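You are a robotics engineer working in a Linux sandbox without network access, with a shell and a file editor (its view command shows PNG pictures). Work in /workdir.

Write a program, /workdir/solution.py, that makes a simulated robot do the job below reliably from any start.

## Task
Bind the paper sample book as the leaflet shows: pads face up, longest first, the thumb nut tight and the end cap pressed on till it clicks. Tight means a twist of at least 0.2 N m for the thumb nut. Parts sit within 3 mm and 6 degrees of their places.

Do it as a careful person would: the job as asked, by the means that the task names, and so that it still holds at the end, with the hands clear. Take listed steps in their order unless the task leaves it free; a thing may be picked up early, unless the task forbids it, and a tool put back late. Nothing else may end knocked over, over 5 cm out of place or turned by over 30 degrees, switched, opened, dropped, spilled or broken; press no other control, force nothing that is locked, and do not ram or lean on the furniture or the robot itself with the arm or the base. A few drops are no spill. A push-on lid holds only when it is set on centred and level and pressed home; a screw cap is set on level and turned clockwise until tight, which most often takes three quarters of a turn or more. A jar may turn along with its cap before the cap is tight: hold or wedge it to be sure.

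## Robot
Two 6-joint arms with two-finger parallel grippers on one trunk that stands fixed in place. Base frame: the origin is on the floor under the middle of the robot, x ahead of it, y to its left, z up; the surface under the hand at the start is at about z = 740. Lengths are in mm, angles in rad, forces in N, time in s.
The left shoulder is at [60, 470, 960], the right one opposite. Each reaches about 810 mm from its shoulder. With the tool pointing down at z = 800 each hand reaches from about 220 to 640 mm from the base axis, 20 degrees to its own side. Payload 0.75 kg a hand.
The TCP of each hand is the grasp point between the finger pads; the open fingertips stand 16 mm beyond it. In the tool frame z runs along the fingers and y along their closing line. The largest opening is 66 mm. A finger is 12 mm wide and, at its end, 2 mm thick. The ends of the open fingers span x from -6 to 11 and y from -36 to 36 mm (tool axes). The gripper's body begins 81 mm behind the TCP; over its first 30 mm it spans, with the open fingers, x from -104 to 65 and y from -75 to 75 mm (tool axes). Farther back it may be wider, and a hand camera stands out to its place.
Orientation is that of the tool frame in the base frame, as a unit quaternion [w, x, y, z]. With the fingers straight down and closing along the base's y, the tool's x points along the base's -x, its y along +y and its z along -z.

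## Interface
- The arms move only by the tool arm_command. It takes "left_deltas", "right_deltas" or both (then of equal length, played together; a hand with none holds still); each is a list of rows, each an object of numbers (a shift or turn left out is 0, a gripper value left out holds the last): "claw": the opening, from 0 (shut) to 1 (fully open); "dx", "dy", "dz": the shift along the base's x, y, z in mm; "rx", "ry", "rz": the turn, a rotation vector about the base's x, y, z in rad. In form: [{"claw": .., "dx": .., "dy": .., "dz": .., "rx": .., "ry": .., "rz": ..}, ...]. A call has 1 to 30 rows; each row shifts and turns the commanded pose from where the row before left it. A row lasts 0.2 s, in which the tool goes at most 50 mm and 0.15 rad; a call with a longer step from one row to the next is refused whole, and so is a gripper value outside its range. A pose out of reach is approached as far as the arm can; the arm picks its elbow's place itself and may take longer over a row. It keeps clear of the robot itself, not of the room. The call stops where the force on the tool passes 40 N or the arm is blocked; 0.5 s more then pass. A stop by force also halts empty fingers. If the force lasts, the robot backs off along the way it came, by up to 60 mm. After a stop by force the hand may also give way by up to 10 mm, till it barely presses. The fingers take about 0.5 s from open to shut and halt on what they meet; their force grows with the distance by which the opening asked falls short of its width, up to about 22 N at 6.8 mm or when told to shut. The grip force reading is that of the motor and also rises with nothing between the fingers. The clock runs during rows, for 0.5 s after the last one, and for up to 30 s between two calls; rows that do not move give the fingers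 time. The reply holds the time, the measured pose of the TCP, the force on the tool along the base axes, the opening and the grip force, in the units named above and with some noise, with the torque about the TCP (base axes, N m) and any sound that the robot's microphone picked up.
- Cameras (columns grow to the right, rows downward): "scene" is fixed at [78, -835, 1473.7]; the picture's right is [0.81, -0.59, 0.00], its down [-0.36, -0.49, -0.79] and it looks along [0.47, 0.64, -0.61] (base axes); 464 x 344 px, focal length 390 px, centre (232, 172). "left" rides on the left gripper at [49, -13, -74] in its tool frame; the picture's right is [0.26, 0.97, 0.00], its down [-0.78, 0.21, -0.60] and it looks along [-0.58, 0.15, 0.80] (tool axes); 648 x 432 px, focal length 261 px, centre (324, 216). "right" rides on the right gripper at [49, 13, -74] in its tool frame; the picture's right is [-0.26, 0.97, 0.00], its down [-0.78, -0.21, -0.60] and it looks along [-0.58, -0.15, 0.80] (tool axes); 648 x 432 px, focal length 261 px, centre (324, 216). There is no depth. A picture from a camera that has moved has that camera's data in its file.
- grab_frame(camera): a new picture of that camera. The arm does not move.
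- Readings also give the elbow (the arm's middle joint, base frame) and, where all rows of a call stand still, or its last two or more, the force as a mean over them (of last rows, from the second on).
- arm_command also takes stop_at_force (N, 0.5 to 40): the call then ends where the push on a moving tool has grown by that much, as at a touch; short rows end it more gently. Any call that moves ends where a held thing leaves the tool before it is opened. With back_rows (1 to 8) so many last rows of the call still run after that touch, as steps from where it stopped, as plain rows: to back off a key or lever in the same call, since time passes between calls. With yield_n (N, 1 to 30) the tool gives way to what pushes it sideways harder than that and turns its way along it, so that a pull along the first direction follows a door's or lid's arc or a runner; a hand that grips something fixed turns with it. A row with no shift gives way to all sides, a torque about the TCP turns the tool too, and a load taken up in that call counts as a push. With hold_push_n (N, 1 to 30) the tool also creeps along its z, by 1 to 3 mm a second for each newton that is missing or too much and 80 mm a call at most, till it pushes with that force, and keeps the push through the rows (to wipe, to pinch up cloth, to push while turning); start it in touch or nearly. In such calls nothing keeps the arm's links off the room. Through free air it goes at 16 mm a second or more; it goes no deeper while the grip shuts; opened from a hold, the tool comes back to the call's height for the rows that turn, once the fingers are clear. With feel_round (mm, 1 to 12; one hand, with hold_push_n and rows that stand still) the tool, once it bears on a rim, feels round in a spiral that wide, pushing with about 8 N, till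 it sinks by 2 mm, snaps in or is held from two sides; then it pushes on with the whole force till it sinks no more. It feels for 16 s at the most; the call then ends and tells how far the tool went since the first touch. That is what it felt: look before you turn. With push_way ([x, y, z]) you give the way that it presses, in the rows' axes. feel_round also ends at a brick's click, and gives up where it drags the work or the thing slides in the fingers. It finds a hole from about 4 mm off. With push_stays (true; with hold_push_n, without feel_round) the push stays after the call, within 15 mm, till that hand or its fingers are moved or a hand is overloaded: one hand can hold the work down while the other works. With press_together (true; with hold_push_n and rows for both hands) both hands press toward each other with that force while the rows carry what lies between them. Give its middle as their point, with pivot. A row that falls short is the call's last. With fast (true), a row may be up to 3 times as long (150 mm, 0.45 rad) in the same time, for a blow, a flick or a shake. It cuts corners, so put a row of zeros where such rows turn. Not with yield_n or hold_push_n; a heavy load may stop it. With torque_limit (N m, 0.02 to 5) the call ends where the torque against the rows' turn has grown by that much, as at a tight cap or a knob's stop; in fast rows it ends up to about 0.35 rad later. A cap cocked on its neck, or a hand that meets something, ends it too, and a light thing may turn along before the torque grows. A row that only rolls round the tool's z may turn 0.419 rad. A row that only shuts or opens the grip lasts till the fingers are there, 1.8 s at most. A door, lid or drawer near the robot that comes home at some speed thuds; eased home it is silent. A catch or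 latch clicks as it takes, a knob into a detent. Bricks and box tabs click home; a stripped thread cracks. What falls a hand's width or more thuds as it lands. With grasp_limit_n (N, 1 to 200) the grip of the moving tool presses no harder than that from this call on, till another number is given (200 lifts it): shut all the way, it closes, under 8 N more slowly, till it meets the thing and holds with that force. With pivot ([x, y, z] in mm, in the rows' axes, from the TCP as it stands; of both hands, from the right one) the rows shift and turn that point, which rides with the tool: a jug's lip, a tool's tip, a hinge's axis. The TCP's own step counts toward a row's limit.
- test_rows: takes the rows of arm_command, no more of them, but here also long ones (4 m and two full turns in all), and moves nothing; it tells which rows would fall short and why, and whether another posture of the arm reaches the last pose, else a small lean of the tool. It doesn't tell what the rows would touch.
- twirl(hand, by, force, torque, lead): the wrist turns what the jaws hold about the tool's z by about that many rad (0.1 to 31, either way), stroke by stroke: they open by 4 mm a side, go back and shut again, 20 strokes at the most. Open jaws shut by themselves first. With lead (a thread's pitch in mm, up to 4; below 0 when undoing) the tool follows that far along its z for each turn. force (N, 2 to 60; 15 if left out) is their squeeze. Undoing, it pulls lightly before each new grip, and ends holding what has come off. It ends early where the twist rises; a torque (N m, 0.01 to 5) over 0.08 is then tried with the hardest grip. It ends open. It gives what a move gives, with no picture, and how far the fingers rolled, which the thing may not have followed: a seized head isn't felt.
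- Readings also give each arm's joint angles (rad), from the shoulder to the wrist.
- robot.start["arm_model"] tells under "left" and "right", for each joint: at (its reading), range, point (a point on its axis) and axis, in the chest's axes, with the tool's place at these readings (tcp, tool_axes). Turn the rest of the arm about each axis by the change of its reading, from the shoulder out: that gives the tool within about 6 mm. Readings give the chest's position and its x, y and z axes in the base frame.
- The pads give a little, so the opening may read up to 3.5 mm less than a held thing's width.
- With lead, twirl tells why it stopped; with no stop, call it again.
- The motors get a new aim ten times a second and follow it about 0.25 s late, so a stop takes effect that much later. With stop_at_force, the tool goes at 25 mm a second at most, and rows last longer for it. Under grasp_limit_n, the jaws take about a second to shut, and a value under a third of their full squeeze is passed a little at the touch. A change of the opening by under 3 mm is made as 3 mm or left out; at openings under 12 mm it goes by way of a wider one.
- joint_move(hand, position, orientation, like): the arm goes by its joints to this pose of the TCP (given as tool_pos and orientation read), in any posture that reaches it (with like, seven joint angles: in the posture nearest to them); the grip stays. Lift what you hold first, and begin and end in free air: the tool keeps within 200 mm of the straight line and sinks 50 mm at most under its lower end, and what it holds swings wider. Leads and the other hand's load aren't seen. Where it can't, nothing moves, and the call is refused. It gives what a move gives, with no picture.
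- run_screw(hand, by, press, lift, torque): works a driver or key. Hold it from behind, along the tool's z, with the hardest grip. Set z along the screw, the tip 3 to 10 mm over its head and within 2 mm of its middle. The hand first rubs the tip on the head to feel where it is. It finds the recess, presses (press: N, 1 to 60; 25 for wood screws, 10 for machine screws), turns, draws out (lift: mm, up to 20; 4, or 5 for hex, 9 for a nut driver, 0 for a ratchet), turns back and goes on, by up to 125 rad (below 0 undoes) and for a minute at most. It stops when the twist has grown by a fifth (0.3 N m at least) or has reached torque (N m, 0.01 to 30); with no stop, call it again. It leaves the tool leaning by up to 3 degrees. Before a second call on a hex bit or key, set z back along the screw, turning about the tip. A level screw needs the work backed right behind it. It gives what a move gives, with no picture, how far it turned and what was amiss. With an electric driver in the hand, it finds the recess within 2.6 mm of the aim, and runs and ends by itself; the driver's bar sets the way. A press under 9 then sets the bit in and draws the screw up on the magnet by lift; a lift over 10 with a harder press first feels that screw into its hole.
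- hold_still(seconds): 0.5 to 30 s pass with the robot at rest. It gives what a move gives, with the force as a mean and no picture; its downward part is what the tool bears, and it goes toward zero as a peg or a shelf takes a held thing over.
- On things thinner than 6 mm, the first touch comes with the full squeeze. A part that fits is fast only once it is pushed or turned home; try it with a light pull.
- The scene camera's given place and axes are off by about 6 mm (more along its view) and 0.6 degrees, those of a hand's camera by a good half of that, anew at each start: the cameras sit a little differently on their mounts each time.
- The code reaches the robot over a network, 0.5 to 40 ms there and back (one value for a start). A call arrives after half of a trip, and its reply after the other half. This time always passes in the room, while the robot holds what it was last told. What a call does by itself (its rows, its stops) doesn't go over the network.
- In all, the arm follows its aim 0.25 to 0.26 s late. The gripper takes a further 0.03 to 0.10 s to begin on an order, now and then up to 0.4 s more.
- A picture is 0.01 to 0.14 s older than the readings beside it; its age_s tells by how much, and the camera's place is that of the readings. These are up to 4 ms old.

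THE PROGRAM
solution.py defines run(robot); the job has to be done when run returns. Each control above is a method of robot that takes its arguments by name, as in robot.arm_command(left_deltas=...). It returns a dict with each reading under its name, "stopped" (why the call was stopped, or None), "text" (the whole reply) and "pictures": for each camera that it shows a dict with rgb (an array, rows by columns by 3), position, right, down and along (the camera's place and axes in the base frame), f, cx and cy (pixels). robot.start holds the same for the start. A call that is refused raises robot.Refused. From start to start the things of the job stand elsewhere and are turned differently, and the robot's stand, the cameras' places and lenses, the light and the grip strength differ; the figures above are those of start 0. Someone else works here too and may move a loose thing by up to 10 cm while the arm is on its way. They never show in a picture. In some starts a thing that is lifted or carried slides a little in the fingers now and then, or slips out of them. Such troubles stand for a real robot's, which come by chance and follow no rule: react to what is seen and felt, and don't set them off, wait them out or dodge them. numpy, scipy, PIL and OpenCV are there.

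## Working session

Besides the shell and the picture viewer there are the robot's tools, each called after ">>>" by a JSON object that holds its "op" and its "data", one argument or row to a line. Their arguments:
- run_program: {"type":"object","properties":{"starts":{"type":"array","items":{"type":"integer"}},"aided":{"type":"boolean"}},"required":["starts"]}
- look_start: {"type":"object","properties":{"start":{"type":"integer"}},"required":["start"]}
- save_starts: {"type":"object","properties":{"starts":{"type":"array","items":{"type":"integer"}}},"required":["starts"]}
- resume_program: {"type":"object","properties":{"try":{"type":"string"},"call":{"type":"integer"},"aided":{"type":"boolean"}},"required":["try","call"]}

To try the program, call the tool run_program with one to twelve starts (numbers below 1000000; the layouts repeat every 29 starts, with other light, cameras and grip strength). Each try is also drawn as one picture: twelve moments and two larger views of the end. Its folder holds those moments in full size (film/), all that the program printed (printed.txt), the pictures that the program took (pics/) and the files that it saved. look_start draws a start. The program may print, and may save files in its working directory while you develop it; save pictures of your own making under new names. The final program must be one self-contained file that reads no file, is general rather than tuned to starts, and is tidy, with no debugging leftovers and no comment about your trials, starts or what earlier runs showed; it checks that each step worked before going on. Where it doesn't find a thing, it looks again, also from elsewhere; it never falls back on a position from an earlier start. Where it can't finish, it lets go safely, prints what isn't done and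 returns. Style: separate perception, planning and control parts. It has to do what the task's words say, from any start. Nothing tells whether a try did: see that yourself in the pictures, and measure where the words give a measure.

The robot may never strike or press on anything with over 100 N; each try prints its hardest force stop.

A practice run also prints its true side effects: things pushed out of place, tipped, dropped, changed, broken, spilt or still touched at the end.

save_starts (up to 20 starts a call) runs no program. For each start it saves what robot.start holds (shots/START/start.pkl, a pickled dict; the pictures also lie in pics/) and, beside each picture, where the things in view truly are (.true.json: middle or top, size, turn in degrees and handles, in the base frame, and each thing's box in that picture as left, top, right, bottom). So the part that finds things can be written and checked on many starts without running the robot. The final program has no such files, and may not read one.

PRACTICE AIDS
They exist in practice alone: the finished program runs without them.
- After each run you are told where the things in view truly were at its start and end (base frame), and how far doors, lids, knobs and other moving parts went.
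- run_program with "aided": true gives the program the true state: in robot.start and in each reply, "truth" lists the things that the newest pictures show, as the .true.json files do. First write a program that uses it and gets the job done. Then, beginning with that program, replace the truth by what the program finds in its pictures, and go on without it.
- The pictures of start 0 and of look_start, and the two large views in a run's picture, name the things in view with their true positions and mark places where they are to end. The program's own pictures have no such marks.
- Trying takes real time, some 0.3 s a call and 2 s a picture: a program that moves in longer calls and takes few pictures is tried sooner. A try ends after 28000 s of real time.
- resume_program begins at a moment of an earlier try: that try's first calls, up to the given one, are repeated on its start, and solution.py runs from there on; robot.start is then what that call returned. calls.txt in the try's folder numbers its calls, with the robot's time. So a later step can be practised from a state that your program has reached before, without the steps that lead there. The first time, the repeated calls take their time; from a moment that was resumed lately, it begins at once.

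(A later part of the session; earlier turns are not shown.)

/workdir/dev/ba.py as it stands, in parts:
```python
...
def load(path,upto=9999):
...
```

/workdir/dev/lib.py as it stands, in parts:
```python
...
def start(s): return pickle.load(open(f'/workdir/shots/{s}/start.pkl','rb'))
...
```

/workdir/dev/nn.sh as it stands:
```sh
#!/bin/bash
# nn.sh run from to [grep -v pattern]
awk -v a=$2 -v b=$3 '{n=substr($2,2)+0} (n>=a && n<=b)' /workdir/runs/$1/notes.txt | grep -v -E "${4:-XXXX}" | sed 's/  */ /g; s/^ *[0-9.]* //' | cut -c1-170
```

>>> {"op": "run_program", "data": {
  "starts": [87,88,89,90,91,92,93,94,95,96,97,98],
  "aided": true
}}

```text
start 87: the program ran to its end; ended at 1007 s after 785 calls; force stops 0; side effects: none; picture: runs/044_start87/film.png
truly, at the start (base frame, mm): sample book stand middle [445.0, -106.0, 797.0], turned 80.0 degrees; white sample pad middle [470.0, 132.0, 755.0], turned -74.0 degrees; pink sample pad middle [675.0, -292.0, 755.0], turned -92.0 degrees; yellow sample pad middle [505.0, -299.0, 755.0], turned -86.0 degrees; blue sample pad middle [553.0, 151.0, 755.0], turned -79.0 degrees; green sample pad middle [388.0, 113.0, 755.0], turned -74.0 degrees; orange sample pad middle [590.0, -295.0, 755.0], turned -92.0 degrees; purple sample pad middle [582.0, 341.0, 755.0], turned -96.0 degrees; cream sample pad middle [457.0, -491.0, 755.0], turned -93.0 degrees; red sample pad middle [751.0, 317.0, 755.0], turned -95.0 degrees; cover board middle [667.0, 329.0, 754.0], turned -95.0 degrees; clamp plate middle [548.0, -567.0, 743.0], turned -32.0 degrees; thumb nut middle [603.0, -183.0, 747.0], turned 75.0 degrees; end cap middle [425.0, -283.0, 748.0], turned -155.0 degrees; slat rest middle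 [470.0, 132.0, 746.0], turned -77.0 degrees; slat rest middle [590.0, -295.0, 746.0], turned -88.0 degrees
truly, at the end (base frame, mm): sample book stand middle [444.0, -106.0, 797.0], turned 78.0 degrees; white sample pad middle [444.0, -107.0, 757.0], turned 78.0 degrees; pink sample pad middle [443.0, -111.0, 764.0], turned 78.0 degrees; yellow sample pad middle [442.0, -117.0, 771.0], turned 78.0 degrees; blue sample pad middle [441.0, -122.0, 778.0], turned 78.0 degrees; green sample pad middle [440.0, -127.0, 785.0], turned 78.0 degrees; orange sample pad middle [438.0, -133.0, 792.0], turned 78.0 degrees; purple sample pad middle [437.0, -138.0, 799.0], turned 78.0 degrees; cream sample pad middle [437.0, -144.0, 806.0], turned 78.0 degrees; red sample pad middle [435.0, -149.0, 813.0], turned 78.0 degrees; cover board middle [434.0, -154.0, 819.0], turned 79.0 degrees; clamp plate middle [433.0, -161.0, 825.0], turned -102.0 degrees; thumb nut middle [430.0, -174.0, 835.0], turned -93.0 degrees; end cap middle [430.0, -174.0, 853.0], turned -103.0 degrees; slat rest middle [547.0, -494.0, 746.0], turned -92.0 degrees; slat rest middle [590.0, -295.0, 746.0], turned -88.0 degrees
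The book is bound.
cpu 78

start 88: the program ran to its end; ended at 915 s after 704 calls; force stops 0; side effects: none; picture: runs/044_start88/film.png
truly, at the start (base frame, mm): sample book stand middle [456.0, -201.0, 797.0], turned 174.0 degrees; white sample pad middle [521.0, 17.0, 755.0], turned -79.0 degrees; pink sample pad middle [662.0, -407.0, 755.0], turned -94.0 degrees; yellow sample pad middle [492.0, -407.0, 755.0], turned -88.0 degrees; blue sample pad middle [605.0, 28.0, 755.0], turned -84.0 degrees; green sample pad middle [437.0, 5.0, 755.0], turned -79.0 degrees; orange sample pad middle [577.0, -407.0, 755.0], turned -94.0 degrees; purple sample pad middle [388.0, 202.0, 755.0], turned -74.0 degrees; cream sample pad middle [458.0, -584.0, 755.0], turned -111.0 degrees; red sample pad middle [553.0, 243.0, 755.0], turned -73.0 degrees; cover board middle [470.0, 223.0, 754.0], turned -73.0 degrees; clamp plate middle [386.0, -427.0, 743.0], turned -142.0 degrees; thumb nut middle [645.0, 172.0, 747.0], turned 82.0 degrees; slat rest middle [521.0, 17.0, 746.0], turned -82.0 degrees; slat rest middle [577.0, -407.0, 746.0], turned -90.0 degrees; slat rest middle [470.0, 223.0, 746.0], turned -76.0 degrees
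truly, at the end (base frame, mm): sample book stand middle [455.0, -206.0, 797.0], turned 171.0 degrees; white sample pad middle [456.0, -206.0, 757.0], turned 171.0 degrees; pink sample pad middle [461.0, -207.0, 764.0], turned 171.0 degrees; yellow sample pad middle [467.0, -208.0, 771.0], turned 171.0 degrees; blue sample pad middle [472.0, -209.0, 778.0], turned 171.0 degrees; green sample pad middle [478.0, -209.0, 785.0], turned 171.0 degrees; orange sample pad middle [483.0, -211.0, 792.0], turned 171.0 degrees; purple sample pad middle [489.0, -211.0, 799.0], turned 171.0 degrees; cream sample pad middle [494.0, -211.0, 806.0], turned 171.0 degrees; red sample pad middle [499.0, -213.0, 813.0], turned 171.0 degrees; cover board middle [504.0, -213.0, 819.0], turned 171.0 degrees; clamp plate middle [511.0, -214.0, 825.0], turned 171.0 degrees; thumb nut middle [524.0, -217.0, 835.0], turned 84.0 degrees; end cap middle [524.0, -217.0, 853.0], turned -116.0 degrees; slat rest middle [538.0, -611.0, 746.0], turned -109.0 degrees; slat rest middle [577.0, -407.0, 746.0], turned -90.0 degrees
The book is bound.
cpu 58

start 89: the program ran to its end; ended at 1133 s after 837 calls; force stops 0; side effects: none; picture: runs/044_start89/film.png
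truly, at the start (base frame, mm): sample book stand middle [467.0, -72.0, 797.0], turned 4.0 degrees; white sample pad middle [518.0, 105.0, 755.0], turned -105.0 degrees; pink sample pad middle [670.0, -286.0, 755.0], turned -82.0 degrees; yellow sample pad middle [504.0, -321.0, 755.0], turned -76.0 degrees; blue sample pad middle [599.0, 78.0, 755.0], turned -110.0 degrees; green sample pad middle [437.0, 132.0, 755.0], turned -105.0 degrees; orange sample pad middle [587.0, -303.0, 755.0], turned -82.0 degrees; purple sample pad middle [421.0, 320.0, 755.0], turned -58.0 degrees; cream sample pad middle [415.0, -487.0, 755.0], turned -98.0 degrees; red sample pad middle [569.0, 405.0, 755.0], turned -57.0 degrees; cover board middle [495.0, 362.0, 754.0], turned -57.0 degrees; clamp plate middle [662.0, -504.0, 743.0], turned -97.0 degrees; thumb nut middle [585.0, -204.0, 747.0], turned 29.0 degrees; end cap middle [598.0, -156.0, 748.0], turned -93.0 degrees; slat rest middle [518.0, 105.0, 746.0], turned -108.0 degrees; slat rest middle [587.0, -303.0, 746.0], turned -78.0 degrees
truly, at the end (base frame, mm): sample book stand middle [462.0, -76.0, 797.0], turned 7.0 degrees; white sample pad middle [463.0, -76.0, 757.0], turned 7.0 degrees; pink sample pad middle [458.0, -76.0, 764.0], turned 7.0 degrees; yellow sample pad middle [452.0, -78.0, 771.0], turned 7.0 degrees; blue sample pad middle [446.0, -77.0, 778.0], turned 8.0 degrees; green sample pad middle [440.0, -79.0, 785.0], turned 7.0 degrees; orange sample pad middle [435.0, -79.0, 792.0], turned 7.0 degrees; purple sample pad middle [429.0, -80.0, 799.0], turned 8.0 degrees; cream sample pad middle [424.0, -80.0, 806.0], turned 8.0 degrees; red sample pad middle [418.0, -81.0, 813.0], turned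 7.0 degrees; cover board middle [414.0, -82.0, 819.0], turned 7.0 degrees; clamp plate middle [406.0, -83.0, 825.0], turned -173.0 degrees; thumb nut middle [393.0, -85.0, 835.0], turned 107.0 degrees; slat rest middle [500.0, -496.0, 746.0], turned -96.0 degrees; slat rest middle [495.0, 362.0, 746.0], turned -60.0 degrees; slat rest middle [587.0, -303.0, 746.0], turned -78.0 degrees
The book is bound.
cpu 69

start 90: the program ran to its end; ended at 1058 s after 800 calls; force stops 0; side effects: none; picture: runs/044_start90/film.png
truly, at the start (base frame, mm): sample book stand middle [565.0, -16.0, 797.0], turned -178.0 degrees; white sample pad middle [471.0, 169.0, 755.0], turned -69.0 degrees; pink sample pad middle [657.0, -236.0, 755.0], turned -107.0 degrees; yellow sample pad middle [492.0, -199.0, 755.0], turned -101.0 degrees; blue sample pad middle [552.0, 195.0, 755.0], turned -74.0 degrees; green sample pad middle [390.0, 142.0, 755.0], turned -69.0 degrees; orange sample pad middle [574.0, -217.0, 755.0], turned -107.0 degrees; purple sample pad middle [420.0, 453.0, 755.0], turned -117.0 degrees; cream sample pad middle [553.0, -411.0, 755.0], turned -85.0 degrees; red sample pad middle [569.0, 371.0, 755.0], turned -116.0 degrees; cover board middle [494.0, 412.0, 754.0], turned -116.0 degrees; clamp plate middle [334.0, -486.0, 743.0], turned 75.0 degrees; thumb nut middle [328.0, 5.0, 747.0], turned 41.0 degrees; end cap middle [576.0, 49.0, 748.0], turned -115.0 degrees; slat rest middle [574.0, -217.0, 746.0], turned -103.0 degrees; slat rest middle [471.0, 169.0, 746.0], turned -72.0 degrees
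truly, at the end (base frame, mm): sample book stand middle [357.0, -88.0, 797.0], turned 179.0 degrees; white sample pad middle [358.0, -88.0, 757.0], turned 179.0 degrees; pink sample pad middle [363.0, -88.0, 764.0], turned 179.0 degrees; yellow sample pad middle [369.0, -88.0, 771.0], turned 179.0 degrees; blue sample pad middle [374.0, -89.0, 778.0], turned 179.0 degrees; green sample pad middle [380.0, -89.0, 785.0], turned 179.0 degrees; orange sample pad middle [385.0, -88.0, 792.0], turned 179.0 degrees; purple sample pad middle [390.0, -88.0, 799.0], turned 179.0 degrees; cream sample pad middle [396.0, -89.0, 806.0], turned 179.0 degrees; red sample pad middle [401.0, -90.0, 813.0], turned 179.0 degrees; cover board middle [407.0, -90.0, 819.0], turned 179.0 degrees; clamp plate middle [412.0, -90.0, 825.0], turned -1.0 degrees; thumb nut middle [427.0, -89.0, 835.0], turned 95.0 degrees; end cap middle [427.0, -89.0, 853.0], turned -175.0 degrees; slat rest middle [494.0, 412.0, 746.0], turned -119.0 degrees
The book is bound.
cpu 67

start 91: the program ran to its end; ended at 1028 s after 792 calls; force stops 0; side effects: none; picture: runs/044_start91/film.png
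truly, at the start (base frame, mm): sample book stand middle [434.0, -246.0, 797.0], turned 173.0 degrees; white sample pad middle [473.0, 44.0, 755.0], turned -116.0 degrees; pink sample pad middle [671.0, -423.0, 755.0], turned -93.0 degrees; yellow sample pad middle [501.0, -426.0, 755.0], turned -87.0 degrees; blue sample pad middle [548.0, 3.0, 755.0], turned -121.0 degrees; green sample pad middle [399.0, 85.0, 755.0], turned -116.0 degrees; orange sample pad middle [586.0, -425.0, 755.0], turned -93.0 degrees; purple sample pad middle [391.0, 224.0, 755.0], turned -89.0 degrees; cream sample pad middle [449.0, -597.0, 755.0], turned -105.0 degrees; red sample pad middle [561.0, 220.0, 755.0], turned -88.0 degrees; cover board middle [476.0, 222.0, 754.0], turned -88.0 degrees; clamp plate middle [323.0, -481.0, 743.0], turned -46.0 degrees; thumb nut middle [623.0, -147.0, 747.0], turned -17.0 degrees; green quoin middle [555.0, 690.0, 750.0], turned -95.0 degrees; red quoin middle [551.0, 770.0, 750.0], turned -85.0 degrees; tapered foot stick middle [464.0, 830.0, 748.0], turned -89.0 degrees
truly, at the end (base frame, mm): sample book stand middle [434.0, -248.0, 797.0], turned 172.0 degrees; white sample pad middle [433.0, -247.0, 757.0], turned 172.0 degrees; pink sample pad middle [439.0, -248.0, 764.0], turned 172.0 degrees; yellow sample pad middle [444.0, -248.0, 771.0], turned 172.0 degrees; blue sample pad middle [450.0, -250.0, 778.0], turned 172.0 degrees; green sample pad middle [456.0, -250.0, 785.0], turned 172.0 degrees; orange sample pad middle [460.0, -251.0, 792.0], turned 172.0 degrees; purple sample pad middle [467.0, -252.0, 799.0], turned 172.0 degrees; cream sample pad middle [472.0, -252.0, 806.0], turned 172.0 degrees; red sample pad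 middle [477.0, -253.0, 813.0], turned 172.0 degrees; cover board middle [482.0, -254.0, 819.0], turned 172.0 degrees; clamp plate middle [489.0, -255.0, 825.0], turned 172.0 degrees; thumb nut middle [503.0, -257.0, 835.0], turned 172.0 degrees; slat rest middle [530.0, -615.0, 746.0], turned -103.0 degrees; slat rest middle [586.0, -425.0, 746.0], turned -89.0 degrees; green quoin middle [555.0, 690.0, 750.0], turned -95.0 degrees
The book is bound.
cpu 81

start 92: the program ran to its end; ended at 1044 s after 813 calls; force stops 0; side effects: none; picture: runs/044_start92/film.png
truly, at the start (base frame, mm): sample book stand middle [420.0, -56.0, 797.0], turned 18.0 degrees; white sample pad middle [572.0, 114.0, 755.0], turned -91.0 degrees; pink sample pad middle [660.0, -265.0, 755.0], turned -102.0 degrees; yellow sample pad middle [492.0, -241.0, 755.0], turned -96.0 degrees; blue sample pad middle [657.0, 108.0, 755.0], turned -96.0 degrees; green sample pad middle [488.0, 120.0, 755.0], turned -91.0 degrees; orange sample pad middle [576.0, -253.0, 755.0], turned -102.0 degrees; purple sample pad middle [486.0, 259.0, 755.0], turned -88.0 degrees; cream sample pad middle [602.0, -459.0, 755.0], turned -97.0 degrees; red sample pad middle [656.0, 259.0, 755.0], turned -87.0 degrees; cover board middle [571.0, 259.0, 754.0], turned -87.0 degrees; clamp plate middle [768.0, -468.0, 755.0], turned 30.0 degrees; thumb nut middle [393.0, 55.0, 747.0], turned -43.0 degrees; end cap middle [661.0, -66.0, 748.0], turned -118.0 degrees; slat rest middle [572.0, 114.0, 746.0], turned -94.0 degrees; slat rest middle [571.0, 259.0, 746.0], turned -90.0 degrees
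truly, at the end (base frame, mm): sample book stand middle [419.0, -56.0, 797.0], turned 18.0 degrees; white sample pad middle [419.0, -55.0, 757.0], turned 18.0 degrees; pink sample pad middle [413.0, -58.0, 764.0], turned 18.0 degrees; yellow sample pad middle [407.0, -59.0, 771.0], turned 18.0 degrees; blue sample pad middle [404.0, -62.0, 778.0], turned 18.0 degrees; green sample pad middle [398.0, -62.0, 785.0], turned 18.0 degrees; orange sample pad middle [392.0, -64.0, 792.0], turned 18.0 degrees; purple sample pad middle [388.0, -65.0, 799.0], turned 18.0 degrees; cream sample pad middle [382.0, -68.0, 806.0], turned 18.0 degrees; red sample pad middle [377.0, -69.0, 813.0], turned 18.0 degrees; cover board middle [372.0, -71.0, 819.0], turned 18.0 degrees; clamp plate middle [365.0, -73.0, 825.0], turned 18.0 degrees; thumb nut middle [352.0, -78.0, 835.0], turned -25.0 degrees
The book is bound.
cpu 70

start 93: the program ran to its end; ended at 1017 s after 790 calls; force stops 1, the hardest at 40 N; side effects: none; picture: runs/044_start93/film.png
truly, at the start (base frame, mm): sample book stand middle [562.0, 43.0, 797.0], turned 1.0 degrees; white sample pad middle [595.0, 197.0, 755.0], turned -85.0 degrees; pink sample pad middle [609.0, -182.0, 755.0], turned -80.0 degrees; yellow sample pad middle [444.0, -223.0, 755.0], turned -74.0 degrees; blue sample pad middle [680.0, 201.0, 755.0], turned -90.0 degrees; green sample pad middle [510.0, 193.0, 755.0], turned -85.0 degrees; orange sample pad middle [526.0, -203.0, 755.0], turned -80.0 degrees; purple sample pad middle [483.0, 398.0, 755.0], turned -102.0 degrees; cream sample pad middle [515.0, -444.0, 755.0], turned -73.0 degrees; red sample pad middle [647.0, 356.0, 755.0], turned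 -101.0 degrees; cover board middle [565.0, 377.0, 754.0], turned -101.0 degrees; clamp plate middle [634.0, -442.0, 750.0], turned -163.0 degrees; thumb nut middle [456.0, -44.0, 747.0], turned -64.0 degrees; end cap middle [395.0, 8.0, 748.0], turned -32.0 degrees; slat rest middle [526.0, -203.0, 746.0], turned -76.0 degrees; slat rest middle [595.0, 197.0, 746.0], turned -88.0 degrees
truly, at the end (base frame, mm): sample book stand middle [504.0, 63.0, 797.0], turned -12.0 degrees; white sample pad middle [503.0, 62.0, 757.0], turned -12.0 degrees; pink sample pad middle [499.0, 63.0, 764.0], turned -11.0 degrees; yellow sample pad middle [493.0, 65.0, 771.0], turned -11.0 degrees; blue sample pad middle [488.0, 66.0, 778.0], turned -11.0 degrees; green sample pad middle [483.0, 67.0, 785.0], turned -11.0 degrees; orange sample pad middle [476.0, 68.0, 792.0], turned -11.0 degrees; purple sample pad middle [471.0, 69.0, 799.0], turned -11.0 degrees; cream sample pad middle [466.0, 70.0, 806.0], turned -11.0 degrees; red sample pad middle [461.0, 71.0, 813.0], turned -11.0 degrees; cover board middle [456.0, 72.0, 819.0], turned -13.0 degrees; clamp plate middle [448.0, 74.0, 825.0], turned 168.0 degrees; thumb nut middle [435.0, 77.0, 835.0], turned -165.0 degrees; end cap middle [435.0, 77.0, 853.0], turned -60.0 degrees; slat rest middle [558.0, 378.0, 746.0], turned -104.0 degrees; slat rest middle [595.0, -416.0, 746.0], turned -71.0 degrees
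The book is bound.
cpu 70

start 94: the program ran to its end; ended at 955 s after 723 calls; force stops 0; side effects: none; picture: runs/044_start94/film.png
truly, at the start (base frame, mm): sample book stand middle [483.0, -128.0, 797.0], turned -92.0 degrees; white sample pad middle [544.0, 98.0, 755.0], turned -73.0 degrees; pink sample pad middle [583.0, -330.0, 755.0], turned -99.0 degrees; yellow sample pad middle [413.0, -317.0, 755.0], turned -93.0 degrees; blue sample pad middle [627.0, 118.0, 755.0], turned -78.0 degrees; green sample pad middle [462.0, 78.0, 755.0], turned -73.0 degrees; orange sample pad middle [498.0, -323.0, 755.0], turned -99.0 degrees; purple sample pad middle [367.0, 282.0, 755.0], turned -98.0 degrees; cream sample pad middle [452.0, -482.0, 755.0], turned -94.0 degrees; red sample pad middle [534.0, 251.0, 755.0], turned -97.0 degrees; cover board middle [451.0, 267.0, 754.0], turned -97.0 degrees; clamp plate middle [553.0, -638.0, 743.0], turned 160.0 degrees; thumb nut middle [595.0, -183.0, 747.0], turned 69.0 degrees; end cap middle [678.0, -136.0, 748.0], turned -42.0 degrees; slat rest middle [544.0, 98.0, 746.0], turned -76.0 degrees; slat rest middle [451.0, 267.0, 746.0], turned -100.0 degrees
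truly, at the end (base frame, mm): sample book stand middle [448.0, -163.0, 797.0], turned -80.0 degrees; white sample pad middle [446.0, -164.0, 757.0], turned -82.0 degrees; pink sample pad middle [447.0, -159.0, 764.0], turned -80.0 degrees; yellow sample pad middle [445.0, -153.0, 771.0], turned -81.0 degrees; blue sample pad middle [444.0, -148.0, 778.0], turned -81.0 degrees; green sample pad middle [444.0, -142.0, 785.0], turned -80.0 degrees; orange sample pad middle [443.0, -137.0, 792.0], turned -80.0 degrees; purple sample pad middle [442.0, -131.0, 799.0], turned -80.0 degrees; cream sample pad middle [441.0, -126.0, 806.0], turned -80.0 degrees; cover board middle [439.0, -115.0, 819.0], turned -80.0 degrees; thumb nut middle [435.0, -95.0, 835.0], turned 65.0 degrees; slat rest middle [535.0, -485.0, 746.0], turned -92.0 degrees; slat rest middle [498.0, -323.0, 746.0], turned -95.0 degrees; slat rest middle [451.0, 267.0, 746.0], turned -100.0 degrees; green quoin middle [555.0, 740.0, 750.0], turned -95.0 degrees
The book is bound.
cpu 63

start 95: the program ran to its end; ended at 1001 s after 783 calls; force stops 0; side effects: none; picture: runs/044_start95/film.png
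truly, at the start (base frame, mm): sample book stand middle [385.0, -135.0, 797.0], turned 135.0 degrees; white sample pad middle [555.0, 50.0, 755.0], turned -85.0 degrees; pink sample pad middle [674.0, -346.0, 755.0], turned -95.0 degrees; yellow sample pad middle [504.0, -342.0, 755.0], turned -89.0 degrees; blue sample pad middle [640.0, 53.0, 755.0], turned -90.0 degrees; green sample pad middle [470.0, 47.0, 755.0], turned -85.0 degrees; orange sample pad middle [589.0, -344.0, 755.0], turned -95.0 degrees; purple sample pad middle [447.0, 210.0, 755.0], turned -93.0 degrees; cream sample pad middle [561.0, -525.0, 755.0], turned -111.0 degrees; red sample pad middle [617.0, 196.0, 755.0], turned -92.0 degrees; cover board middle [532.0, 203.0, 754.0], turned -92.0 degrees; clamp plate middle [349.0, -327.0, 743.0], turned -31.0 degrees; thumb nut middle [626.0, -119.0, 747.0], turned -23.0 degrees; end cap middle [631.0, -196.0, 748.0], turned -51.0 degrees; slat rest middle [555.0, 50.0, 746.0], turned -88.0 degrees; slat rest middle [532.0, 203.0, 746.0], turned -95.0 degrees
truly, at the end (base frame, mm): sample book stand middle [385.0, -137.0, 797.0], turned 134.0 degrees; white sample pad middle [386.0, -137.0, 757.0], turned 133.0 degrees; pink sample pad middle [388.0, -142.0, 764.0], turned 134.0 degrees; yellow sample pad middle [393.0, -145.0, 771.0], turned 134.0 degrees; blue sample pad middle [395.0, -149.0, 778.0], turned 134.0 degrees; green sample pad middle [401.0, -152.0, 785.0], turned 134.0 degrees; orange sample pad middle [404.0, -157.0, 792.0], turned 134.0 degrees; purple sample pad middle [408.0, -161.0, 799.0], turned 134.0 degrees; cream sample pad middle [412.0, -165.0, 806.0], turned 133.0 degrees; red sample pad middle [416.0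, -169.0, 813.0], turned 134.0 degrees; cover board middle [418.0, -172.0, 819.0], turned 134.0 degrees; green quoin middle [555.0, 690.0, 750.0], turned -95.0 degrees; slat rest middle [589.0, -344.0, 746.0], turned -91.0 degrees; slat rest middle [644.0, -554.0, 746.0], turned -109.0 degrees
The book is bound.
cpu 68

start 96: the program ran to its end; ended at 1057 s after 791 calls; force stops 1, the hardest at 40 N; side effects: none; picture: runs/044_start96/film.png
truly, at the start (base frame, mm): sample book stand middle [439.0, -42.0, 797.0], turned 162.0 degrees; white sample pad middle [589.0, 162.0, 755.0], turned -87.0 degrees; pink sample pad middle [552.0, -212.0, 755.0], turned -68.0 degrees; yellow sample pad middle [399.0, -286.0, 755.0], turned -62.0 degrees; blue sample pad middle [674.0, 162.0, 755.0], turned -92.0 degrees; green sample pad middle [504.0, 161.0, 755.0], turned -87.0 degrees; orange sample pad middle [475.0, -249.0, 755.0], turned -68.0 degrees; purple sample pad middle [447.0, 342.0, 755.0], turned -74.0 degrees; cream sample pad middle [421.0, -447.0, 755.0], turned -98.0 degrees; red sample pad middle [612.0, 382.0, 755.0], turned -73.0 degrees; cover board middle [530.0, 362.0, 754.0], turned -73.0 degrees; clamp plate middle [667.0, -145.0, 743.0], turned 69.0 degrees; thumb nut middle [600.0, -44.0, 747.0], turned 24.0 degrees; end cap middle [595.0, 24.0, 748.0], turned -102.0 degrees; slat rest middle [589.0, 162.0, 746.0], turned -90.0 degrees; slat rest middle [530.0, 362.0, 746.0], turned -76.0 degrees
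truly, at the end (base frame, mm): sample book stand middle [400.0, -69.0, 797.0], turned 146.0 degrees; white sample pad middle [400.0, -69.0, 757.0], turned 145.0 degrees; pink sample pad middle [404.0, -72.0, 764.0], turned 146.0 degrees; yellow sample pad middle [408.0, -75.0, 771.0], turned 146.0 degrees; blue sample pad middle [413.0, -79.0, 778.0], turned 146.0 degrees; green sample pad middle [418.0, -81.0, 785.0], turned 146.0 degrees; orange sample pad middle [422.0, -85.0, 792.0], turned 146.0 degrees; purple sample pad middle [427.0, -88.0, 799.0], turned 146.0 degrees; cream sample pad middle [431.0, -91.0, 806.0], turned 146.0 degrees; red sample pad middle [437.0, -94.0, 813.0], turned 146.0 degrees; cover board middle [440.0, -97.0, 819.0], turned 146.0 degrees; clamp plate middle [446.0, -101.0, 825.0], turned 146.0 degrees; end cap middle [458.0, -108.0, 853.0], turned -29.0 degrees; slat rest middle [497.0, -454.0, 746.0], turned -96.0 degrees; slat rest middle [530.0, 362.0, 746.0], turned -76.0 degrees; slat rest middle [475.0, -249.0, 746.0], turned -64.0 degrees
The book is bound.
cpu 57

start 97: the program ran to its end; ended at 951 s after 740 calls; force stops 4, the hardest at 40 N; side effects: none; picture: runs/044_start97/film.png
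truly, at the start (base frame, mm): sample book stand middle [350.0, -144.0, 797.0], turned -96.0 degrees; white sample pad middle [476.0, 30.0, 755.0], turned -96.0 degrees; pink sample pad middle [604.0, -354.0, 755.0], turned -99.0 degrees; yellow sample pad middle [435.0, -338.0, 755.0], turned -93.0 degrees; blue sample pad middle [560.0, 17.0, 755.0], turned -101.0 degrees; green sample pad middle [392.0, 44.0, 755.0], turned -96.0 degrees; orange sample pad middle [519.0, -346.0, 755.0], turned -99.0 degrees; purple sample pad middle [526.0, 204.0, 755.0], turned -93.0 degrees; cream sample pad middle [490.0, -540.0, 755.0], turned -112.0 degrees; red sample pad middle [695.0, 191.0, 755.0], turned -92.0 degrees; cover board middle [610.0, 198.0, 754.0], turned -92.0 degrees; clamp plate middle [572.0, -175.0, 743.0], turned -113.0 degrees; thumb nut middle [628.0, -86.0, 747.0], turned 166.0 degrees; end cap middle [570.0, -80.0, 748.0], turned 113.0 degrees; slat rest middle [476.0, 30.0, 746.0], turned -99.0 degrees; slat rest middle [519.0, -346.0, 746.0], turned -95.0 degrees
truly, at the end (base frame, mm): sample book stand middle [348.0, -146.0, 797.0], turned -95.0 degrees; white sample pad middle [347.0, -147.0, 757.0], turned -95.0 degrees; pink sample pad middle [349.0, -141.0, 764.0], turned -95.0 degrees; yellow sample pad middle [349.0, -135.0, 771.0], turned -95.0 degrees; blue sample pad middle [349.0, -130.0, 778.0], turned -95.0 degrees; green sample pad middle [350.0, -124.0, 785.0], turned -95.0 degrees; orange sample pad middle [351.0, -119.0, 792.0], turned -96.0 degrees; purple sample pad middle [350.0, -114.0, 799.0], turned -96.0 degrees; cream sample pad middle [351.0, -108.0, 806.0], turned -95.0 degrees; red sample pad middle [352.0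, -102.0, 813.0], turned -95.0 degrees; cover board middle [353.0, -97.0, 819.0], turned -95.0 degrees; clamp plate middle [353.0, -91.0, 825.0], turned 84.0 degrees; thumb nut middle [354.0, -76.0, 835.0], turned -85.0 degrees; end cap middle [354.0, -76.0, 853.0], turned -117.0 degrees; slat rest middle [519.0, -346.0, 746.0], turned -95.0 degrees; slat rest middle [563.0, -565.0, 746.0], turned -109.0 degrees
The book is bound.
cpu 68

start 98: the program ran to its end; ended at 878 s after 685 calls; force stops 2, the hardest at 40 N; side effects: none; picture: runs/044_start98/film.png
truly, at the start (base frame, mm): sample book stand middle [415.0, -20.0, 797.0], turned 168.0 degrees; white sample pad middle [547.0, 178.0, 755.0], turned -93.0 degrees; pink sample pad middle [646.0, -266.0, 755.0], turned -102.0 degrees; yellow sample pad middle [478.0, -241.0, 755.0], turned -96.0 degrees; blue sample pad middle [631.0, 169.0, 755.0], turned -98.0 degrees; green sample pad middle [462.0, 188.0, 755.0], turned -93.0 degrees; orange sample pad middle [562.0, -254.0, 755.0], turned -102.0 degrees; purple sample pad middle [447.0, 340.0, 755.0], turned -79.0 degrees; cream sample pad middle [546.0, -412.0, 755.0], turned -89.0 degrees; red sample pad middle [615.0, 367.0, 755.0], turned -78.0 degrees; cover board middle [531.0, 353.0, 754.0], turned -78.0 degrees; clamp plate middle [328.0, -237.0, 743.0], turned -148.0 degrees; thumb nut middle [611.0, -89.0, 747.0], turned -153.0 degrees; end cap middle [631.0, -36.0, 748.0], turned 134.0 degrees; slat rest middle [547.0, 178.0, 746.0], turned -96.0 degrees; slat rest middle [531.0, 353.0, 746.0], turned -81.0 degrees
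truly, at the end (base frame, mm): sample book stand middle [371.0, -44.0, 797.0], turned 149.0 degrees; white sample pad middle [372.0, -43.0, 757.0], turned 149.0 degrees; pink sample pad middle [376.0, -47.0, 764.0], turned 149.0 degrees; yellow sample pad middle [381.0, -50.0, 771.0], turned 148.0 degrees; blue sample pad middle [385.0, -52.0, 778.0], turned 148.0 degrees; green sample pad middle [390.0, -54.0, 785.0], turned 148.0 degrees; orange sample pad middle [395.0, -58.0, 792.0], turned 148.0 degrees; purple sample pad middle [399.0, -60.0, 799.0], turned 149.0 degrees; cream sample pad middle [404.0, -64.0, 806.0], turned 149.0 degrees; red sample pad middle [409.0, -67.0, 813.0], turned 149.0 degrees; cover board middle [413.0, -70.0, 819.0], turned 149.0 degrees; clamp plate middle [419.0, -73.0, 825.0], turned 149.0 degrees; thumb nut middle [431.0, -80.0, 835.0], turned -89.0 degrees; end cap middle [431.0, -80.0, 853.0], turned -107.0 degrees; slat rest middle [530.0, 354.0, 746.0], turned -81.0 degrees; slat rest middle [632.0, -408.0, 746.0], turned -87.0 degrees
The book is bound.
cpu 54
```

```bash
cd /workdir/dev; python3 sm.py 044; ls ../runs/044_start89; cat ../runs/044_start89/calls.txt | tail -5
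```

```text
044_start87 1004.9 OK The book is bound. | cpu 78
     pin#119:T orange[ 332. -362.  754.  -30.    1.]->[ 331. -362.  745.  -30.    1.]; pin#126:pull; yel#186:slid0mm5deg; pur#364: stopped in row 5 (right hand): the held thing left the tool; the commanded p; pur#364:recover; pur#372:pick3; red#437:pull; red#444:T cover[667. 328. 754. -95.   0.]->[622. 333. 754. -96.   0.]; red#473:T cover[328. -29. 754. -90.   0.]->[329. -27. 743. -90.   0.]; red#480:pull; red#520:pick3; red#528:joint_move stopped (right hand): the held thing left the tool; the commanded pose is now; red#528:recover; red#535:pick4; thu#663:miss97; thu#663:feel_round; thu#665:slid4mm0deg
044_start88 913.1 OK The book is bound. | cpu 58
     pin#102:pull; blu#226:miss71; blu#226:feel_round
044_start89 1130.7 OK The book is bound. | cpu 69
     whi#96:miss97; whi#96:feel_round; whi#98:slid1mm4deg; pin#129:T orange[ 363. -259.  754.   90.    0.]->[ 363. -259.  745.   91.    0.]; pin#158:T thumb[ 459. -184.  755.   97.    0.]->[ 459. -184.  748.   97.    1.]; pin#165:pull; pin#188:pick3; blu#250:pull; blu#284:joint_move stopped (left hand): the held thing left the tool; the commanded pose is now ; blu#284:recover; gre#361:miss97; gre#361:feel_round; pur#444:miss97; pur#444:feel_round; red#521:miss97; red#521:feel_round; cla#640:miss97; cla#640:feel_round
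044_start90 1055.7 OK The book is bound. | cpu 67
     whi#51:drag_stand; whi#59:T stand[ 565.  -16.  797. -178.    0.]->[ 383.  -62.  797. -172.    0.]; whi#60:T stand[ 383.  -62.  797. -172.    0.]->[ 356.  -74.  797. -174.    0.]; whi#128:miss71; whi#128:feel_round; pin#152:slid4mm2deg; pin#157:slid6mm3deg; pin#185:miss71; pin#185:feel_round; yel#217:miss97; yel#217:feel_round; ora#368:miss71; ora#368:feel_round; red#514:slid0mm5deg; cov#539:slid5mm2deg; cov#573:miss71; cov#573:feel_round; thu#641:miss97; thu#641:feel_round
044_start91 1026.4 OK The book is bound. | cpu 81
     pin#105:pull; blu#233:slid0mm4deg; blu#233:miss97; blu#233:feel_round; blu#235:slid0mm5deg; cre#393: stopped in row 5 (right hand): the held thing left the tool; the commanded p; cre#393:recover; cov#523:pick3; cov#533:gripF; cov#536:gripF; cov#536:aimF; cov#536:set_aside; cov#541:slid1mm44deg; cov#542: stopped in row 4 (right hand): the held thing left the tool; the commanded p; cov#542:recover; cov#549:pick4; cla#597:miss97; cla#597:feel_round
044_start92 1042.5 OK The book is bound. | cpu 70
     blu#195:pull; blu#256:miss97; blu#256:feel_round; gre#316:miss71; gre#316:feel_round; pur#402:miss71; pur#402:feel_round; red#444:pull; cla#604:miss97; cla#604:feel_round
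044_start93 1015.0 OK The book is bound. | cpu 70
     whi#55:drag_stand; whi#62:T stand[562.  43. 797.   1.   0.]->[527.  55. 797.  -6.   0.]; whi#63:T stand[527.  55. 797.  -6.   0.]->[507.  62. 797. -10.   0.]; whi#92:miss97; whi#92:feel_round; pin#106:pull; yel#227:miss71; yel#227:feel_round; blu#240:pull; ora#364:miss71; ora#364:feel_round; cre#421: stopped in row 1 (right hand): the force on the tool passed its limit at 40 ; red#461:pull; cla#592:miss97; cla#592:feel_round
044_start94 953.4 OK The book is bound. | cpu 63
     whi#50:drag_stand; whi#59:T stand[ 483. -128.  797.  -92.    0.]->[ 462. -153.  797.  -89.    0.]; pin#139:miss71; pin#139:feel_round; blu#191:slid2mm5deg; blu#231:miss71; blu#231:feel_round; gre#284:miss71; gre#284:feel_round; ora#315:miss71; ora#315:feel_round; pur#369:miss71; pur#369:feel_round; red#446:miss97; red#446:feel_round; cov#493:miss97; cov#493:feel_round
044_start95 999.0 OK The book is bound. | cpu 68
     pin#124:T orange[ 372. -481.  753.  -31.    0.]->[ 371. -481.  744.  -31.    0.]; pin#131:pull; blu#216:pull; blu#224:T green[470.  47. 755. -85.   0.]->[434.  44. 755. -84.   0.]; gre#328:miss97; gre#328:feel_round; cre#440:miss97; cre#440:feel_round; thu#629:miss97; thu#629:feel_round; thu#631:slid4mm0deg
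044_start96 1055.2 OK The book is bound. | cpu 57
     whi#51:drag_stand; whi#58:T stand[439. -42. 797. 162.   0.]->[414. -55. 797. 155.   0.]; whi#59:T stand[414. -55. 797. 155.   0.]->[403. -59. 797. 153.   0.]; whi#108:miss97; whi#108:feel_round; pin#143:miss97; pin#143:feel_round; pin#149:miss71; pin#149:feel_round; yel#185:miss71; yel#185:feel_round; blu#199:pull; cre#414:miss97; cre#414:feel_round; red#468:miss97; red#468:feel_round; cov#524:miss71; cov#524:feel_round; cla#552:gripF; cla#581:miss97; cla#581:feel_round; cla#587:miss71; cla#587:feel_round
044_start97 949.5 OK The book is bound. | cpu 68
     ora#250:miss97; ora#250:feel_round; pur#279:slid1mm4deg; pur#283:miss97; pur#283:feel_round; red#347:T cover[403. 335. 755.  90.   1.]->[401. 336. 745.  90.   1.]; red#354:pull; red#373:pull; red#391:pull; red#437:miss71; red#437:feel_round; red#439:miss71; red#443:miss71; red#443:feel_round; red#445:miss71; cov#485:miss71; cov#485:feel_round; cov#487:miss71; thu#570: stopped in row 5 (right hand): the held thing left the tool; the commanded p; thu#570:recover; thu#577:pick3; thu#592:miss97; thu#592:feel_round; end#733:miss97; end#733:feel_round
044_start98 876.1 OK The book is bound. | cpu 54
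     whi#51:drag_stand; whi#58:T stand[415. -20. 797. 168.   0.]->[385. -35. 797. 161.   0.]; whi#59:T stand[385. -35. 797. 161.   0.]->[371. -41. 797. 158.   0.]; whi#85:miss97; whi#85:feel_round; whi#87:slid2mm5deg; pin#135:slid0mm4deg; yel#170:miss97; yel#170:feel_round; blu#184:pull; pur#332:miss97; pur#332:feel_round; cre#369:slid0mm4deg; red#394:slid0mm4deg; cov#431:miss97; cov#431:feel_round
calls.txt
cp_blue.pkl
cp_clamp.pkl
cp_cover.pkl
cp_cream.pkl
cp_end.pkl
cp_green.pkl
cp_orange.pkl
cp_pink.pkl
cp_purple.pkl
cp_red.pkl
cp_thumb.pkl
cp_white.pkl
cp_yellow.pkl
film
film.png
log.pkl
moves.pkl
notes.txt
pics
printed.txt
seen.pkl
solution.py
833 1127.4 s arm_command
834 1128.2 s joint_move
835 1129.5 s arm_command
836 1130.7 s arm_command
837 1132.5 s joint_move
```

View /workdir/runs/044_start95/film.png

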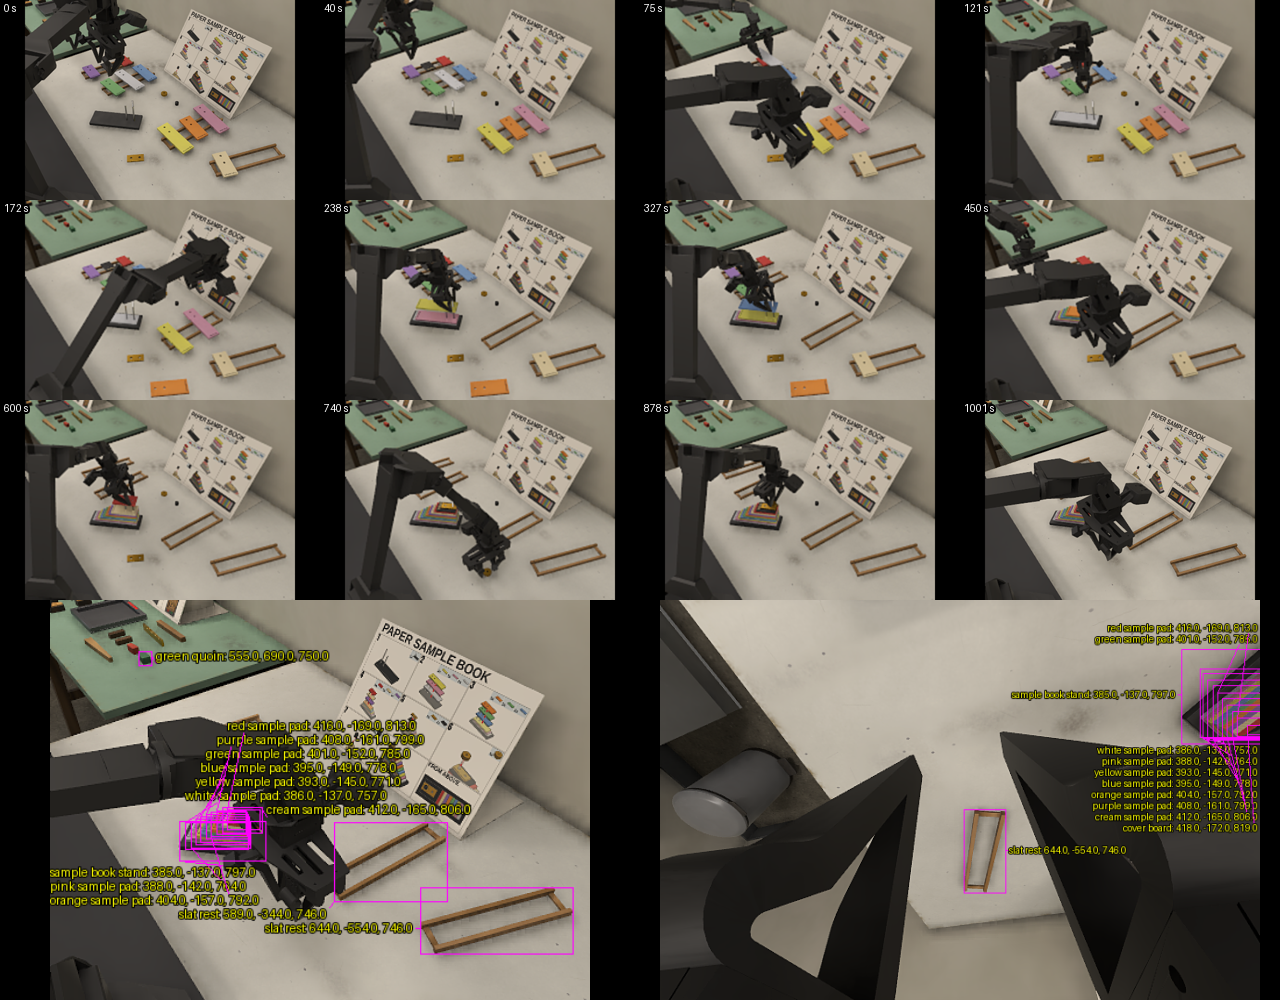

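```bash
cd /workdir/dev; python3 - <<'EOF'
import glob,pickle,numpy as np
for h in('left','right'):
    P=np.array([pickle.load(open(f,'rb'))[h+'_tool_pos'] for f in glob.glob('../shots/*/start.pkl')]);print(h,len(P),P.min(0),P.max(0))
EOF
./nn.sh 044_start91 505 552 'turn \[' | cut -c1-170 | grep -v "observe . [a-b,d-r,t-z]"
```

```text
left 129 [260.4 -10.5 987.9] [ 398.5  688.8 1084.6]
right 129 [ 260.5 -435.3 1003.4] [ 467.4 -104.  1136.7]
#505 < move L (332.9,-46.1,797.5 y-90.6 s23.0) [-0.08 1.66 -5.79 0.63 0.1 0.12] [9.60 -16.70 -6.90]
#506 > approach R cover route[right c0.9 x8 lean11 turn-0 w48 ] True
#506 > inspect R cover (333.4,-58.9,756.7 y89.9 s11.4)
#508 < move R (333.4,-90.0,807.6 y90.0 s17.2) [ 0.82 0.65 0.12 0.01 -0.28 -0.03] [2.40 0.50 5.50]
#509 < observe r cover sh1.00 sc1.00 sp0.02 mk0.21 (333.0,-51.0,740.0 y-90.1 s0.0)
#509 < inspect pic
#509 < approach route[right c-1.1 x8 lean11 turn-0 w48 ]
#509 > pick R cover x8 lean11 turn-0 w48
#510 T cover [331. -71. 742. -90. 0.] -> [399. -68. 742. -80. 0.]
#510 < move R (333.0,-62.0,769.2 y89.9 s11.5) [ 0.15 -1.03 -1.02 -0.08 -0.28 0.25] [-7.70 -12.40 2.90]
#511 < move R (333.0,-60.6,762.4 y89.9 s11.5) [ 0.53 1.08 -0.39 0. -0.06 -0.17] [-7.70 -12.70 4.40]
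#512 < move R (333.0,-59.2,755.5 y89.9 s11.5) [ 0.04 0.88 1.55 0.24 0.03 -0.25] [-6.50 -9.80 9.00]
#514 < set_opening R 0.00 0.00
#516 < move R (333.0,-68.1,799.6 y89.9 s11.5) [ 1.41 0.57 -0.27 -0.3 0.07 0.11] [8.40 13.40 -8.40]
#516 < pick False
#516 > approach R cover route[right c5.1 x6 lean0 turn-0 w48 ] True
#516 > inspect R cover (333.0,-56.5,756.1 y89.9 s0.0)
#518 < move R (333.0,-68.9,810.8 y90.0 s0.0) [ 0.25 0.86 0.94 -0.16 0.04 -0.13] [-7.50 -10.70 1.50]
#519 < observe r cover sh0.70 sc1.00 sp0.02 mk0.62 (397.8,-49.5,740.0 y-80.0 s0.0)
#519 < inspect pic
#519 < observe r clamp sh1.00 sc0.81 sp0.20 mk0.53 (312.4,-473.9,740.0 y-46.1 s0.0)
#522 < move R (398.7,-55.1,801.1 y99.9 s0.0) [-0.57 -1.13 -3.31 -0.43 0.4 0.06] [-9.30 -13.20 3.00]
#523 < observe r cover sh1.00 sc1.00 sp0.01 mk0.26 (398.0,-49.8,740.0 y-80.0 s0.0)
#523 < approach route[right c3.2 x6 lean0 turn-0 w48 ]
#523 > pick R cover x6 lean0 turn-0 w48
#524 < move R (399.0,-55.2,770.1 y100.0 s0.0) [ 0.55 -0.04 -1.29 -0.28 0.44 0. ] [2.10 2.70 5.40]
#525 < move R (399.0,-55.2,763.1 y100.0 s0.0) [ 0.4 1.04 2.22 0.06 -0.08 -0.02] [3.10 2.90 4.50]
#526 < move R (399.0,-55.2,756.1 y100.0 s0.0) [ 0.08 0.32 0.72 0.36 0.07 -0.04] [-0.40 0.20 7.50]
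#527 < set_opening R 0.00 47.20
#528 T cover [400. -69. 743. -79. 0.] -> [398. -71. 769. -79. 1.]
#528 < move R (400.0,-54.8,791.4 y100.0 s0.5) [-1.63 -1.58 -8.29 -0.68 0.55 0.04] [0.60 -0.20 -8.10]
#529 grip True [ 0.39 -0.05 0.14 -0.08 0.03 0.23] tip [2.21 0.04 0.81]
#529 < pick True
#529 > aim R
#530 T cover [398. -71. 769. -79. 1.] -> [ 467. -232. 891. 173. 40.]
#531 T cover [ 467. -232. 891. 173. 40.] -> [ 472. -229. 874. 172. 42.]
#532 T cover [ 472. -229. 874. 172. 42.] -> [ 469. -229. 857. 173. 40.]
#532 < move R (483.1,-235.1,892.0 y-7.3 s0.5) [ 0.29 0.72 0.53 0.26 -0.24 0.01] [0.60 -0.10 5.50]
#533 grip False [0. 0. 0. 0. 0. 0.] tip [2.21 0.04 0.81]
#534 T cover [ 469. -229. 857. 173. 40.] -> [ 468. -231. 866. 173. 40.]
#535 < move R (483.1,-235.1,906.0 y-7.3 s0.5) [-0.71 0.07 -3.54 -0.07 0.26 0.05] [6.20 2.90 -7.40]
#536 grip False [0. 0. 0. 0. 0. 0.] tip [2.21 0.04 0.81]
#536 < aim False
#536 > set_aside R
#536 > put_down R (401.0,-96.0,740.0 y180.0 s0.0)
#537 T cover [ 468. -231. 867. 173. 40.] -> [ 467. -231. 890. 173. 40.]
#538 T cover [ 467. -231. 890. 173. 40.] -> [382. -93. 911. 179. 42.]
#539 T cover [382. -93. 911. 179. 42.] -> [385. -89. 773. 179. 42.]
#540 T cover [385. -89. 773. 179. 42.] -> [383. -92. 763. 180. 37.]
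#540 < move R (396.2,-95.9,791.3 y-0.2 s0.5) [ 2.57 1.42 4.8 0.63 -0.64 -0.14] [-4.50 -5.70 6.90]
#541 grip True [ 0.07 -0.44 0.83 0.08 44.05 0.4 ] tip [1.55 0.46 1.48]
#542 ! arm_command stopped in row 4 (right hand): the held thing left the tool; the commanded pose is now the measured one
#542 T cover [383. -92. 763. 180. 36.] -> [ 376. -93. 742. -180. 0.]
#542 > recover R
#543 > inspect R cover
#546 < observe r cover sh1.00 sc1.00 sp0.01 mk0.67 (400.0,-94.6,739.3 y179.6 s0.0)
#546 < inspect pic
#546 > approach R cover route[right c0.8 x8 lean11 turn-0 w48 ] True
#546 > inspect R cover (391.8,-94.6,754.8 y-0.4 s11.5)
#548 < move R (360.8,-94.5,805.7 y-0.0 s17.2) [ 0.16 1.37 1.62 0.7 -0.01 0.01] [-5.00 -4.90 4.60]
#549 < observe r cover sh1.00 sc1.00 sp0.01 mk0.40 (400.0,-94.2,740.0 y179.6 s0.0)
#549 < inspect pic
#549 < approach route[right c-1.2 x8 lean11 turn-0 w48 ]
#549 > pick R cover x8 lean11 turn-0 w48
#550 < move R (389.0,-94.1,769.2 y-0.4 s11.5) [-0.86 1.56 2.72 0.38 -0.34 -0.18] [-8.20 -11.40 3.70]
#551 < move R (390.4,-94.1,762.4 y-0.4 s11.5) [-0.13 -0.92 -1.44 0.21 0.21 -0.08] [-8.40 -8.70 6.10]
#552 < move R (391.8,-94.1,755.5 y-0.4 s11.5) [-0.47 -0.48 1.66 0.07 0.05 0.05] [-11.80 -15.40 11.40]
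```

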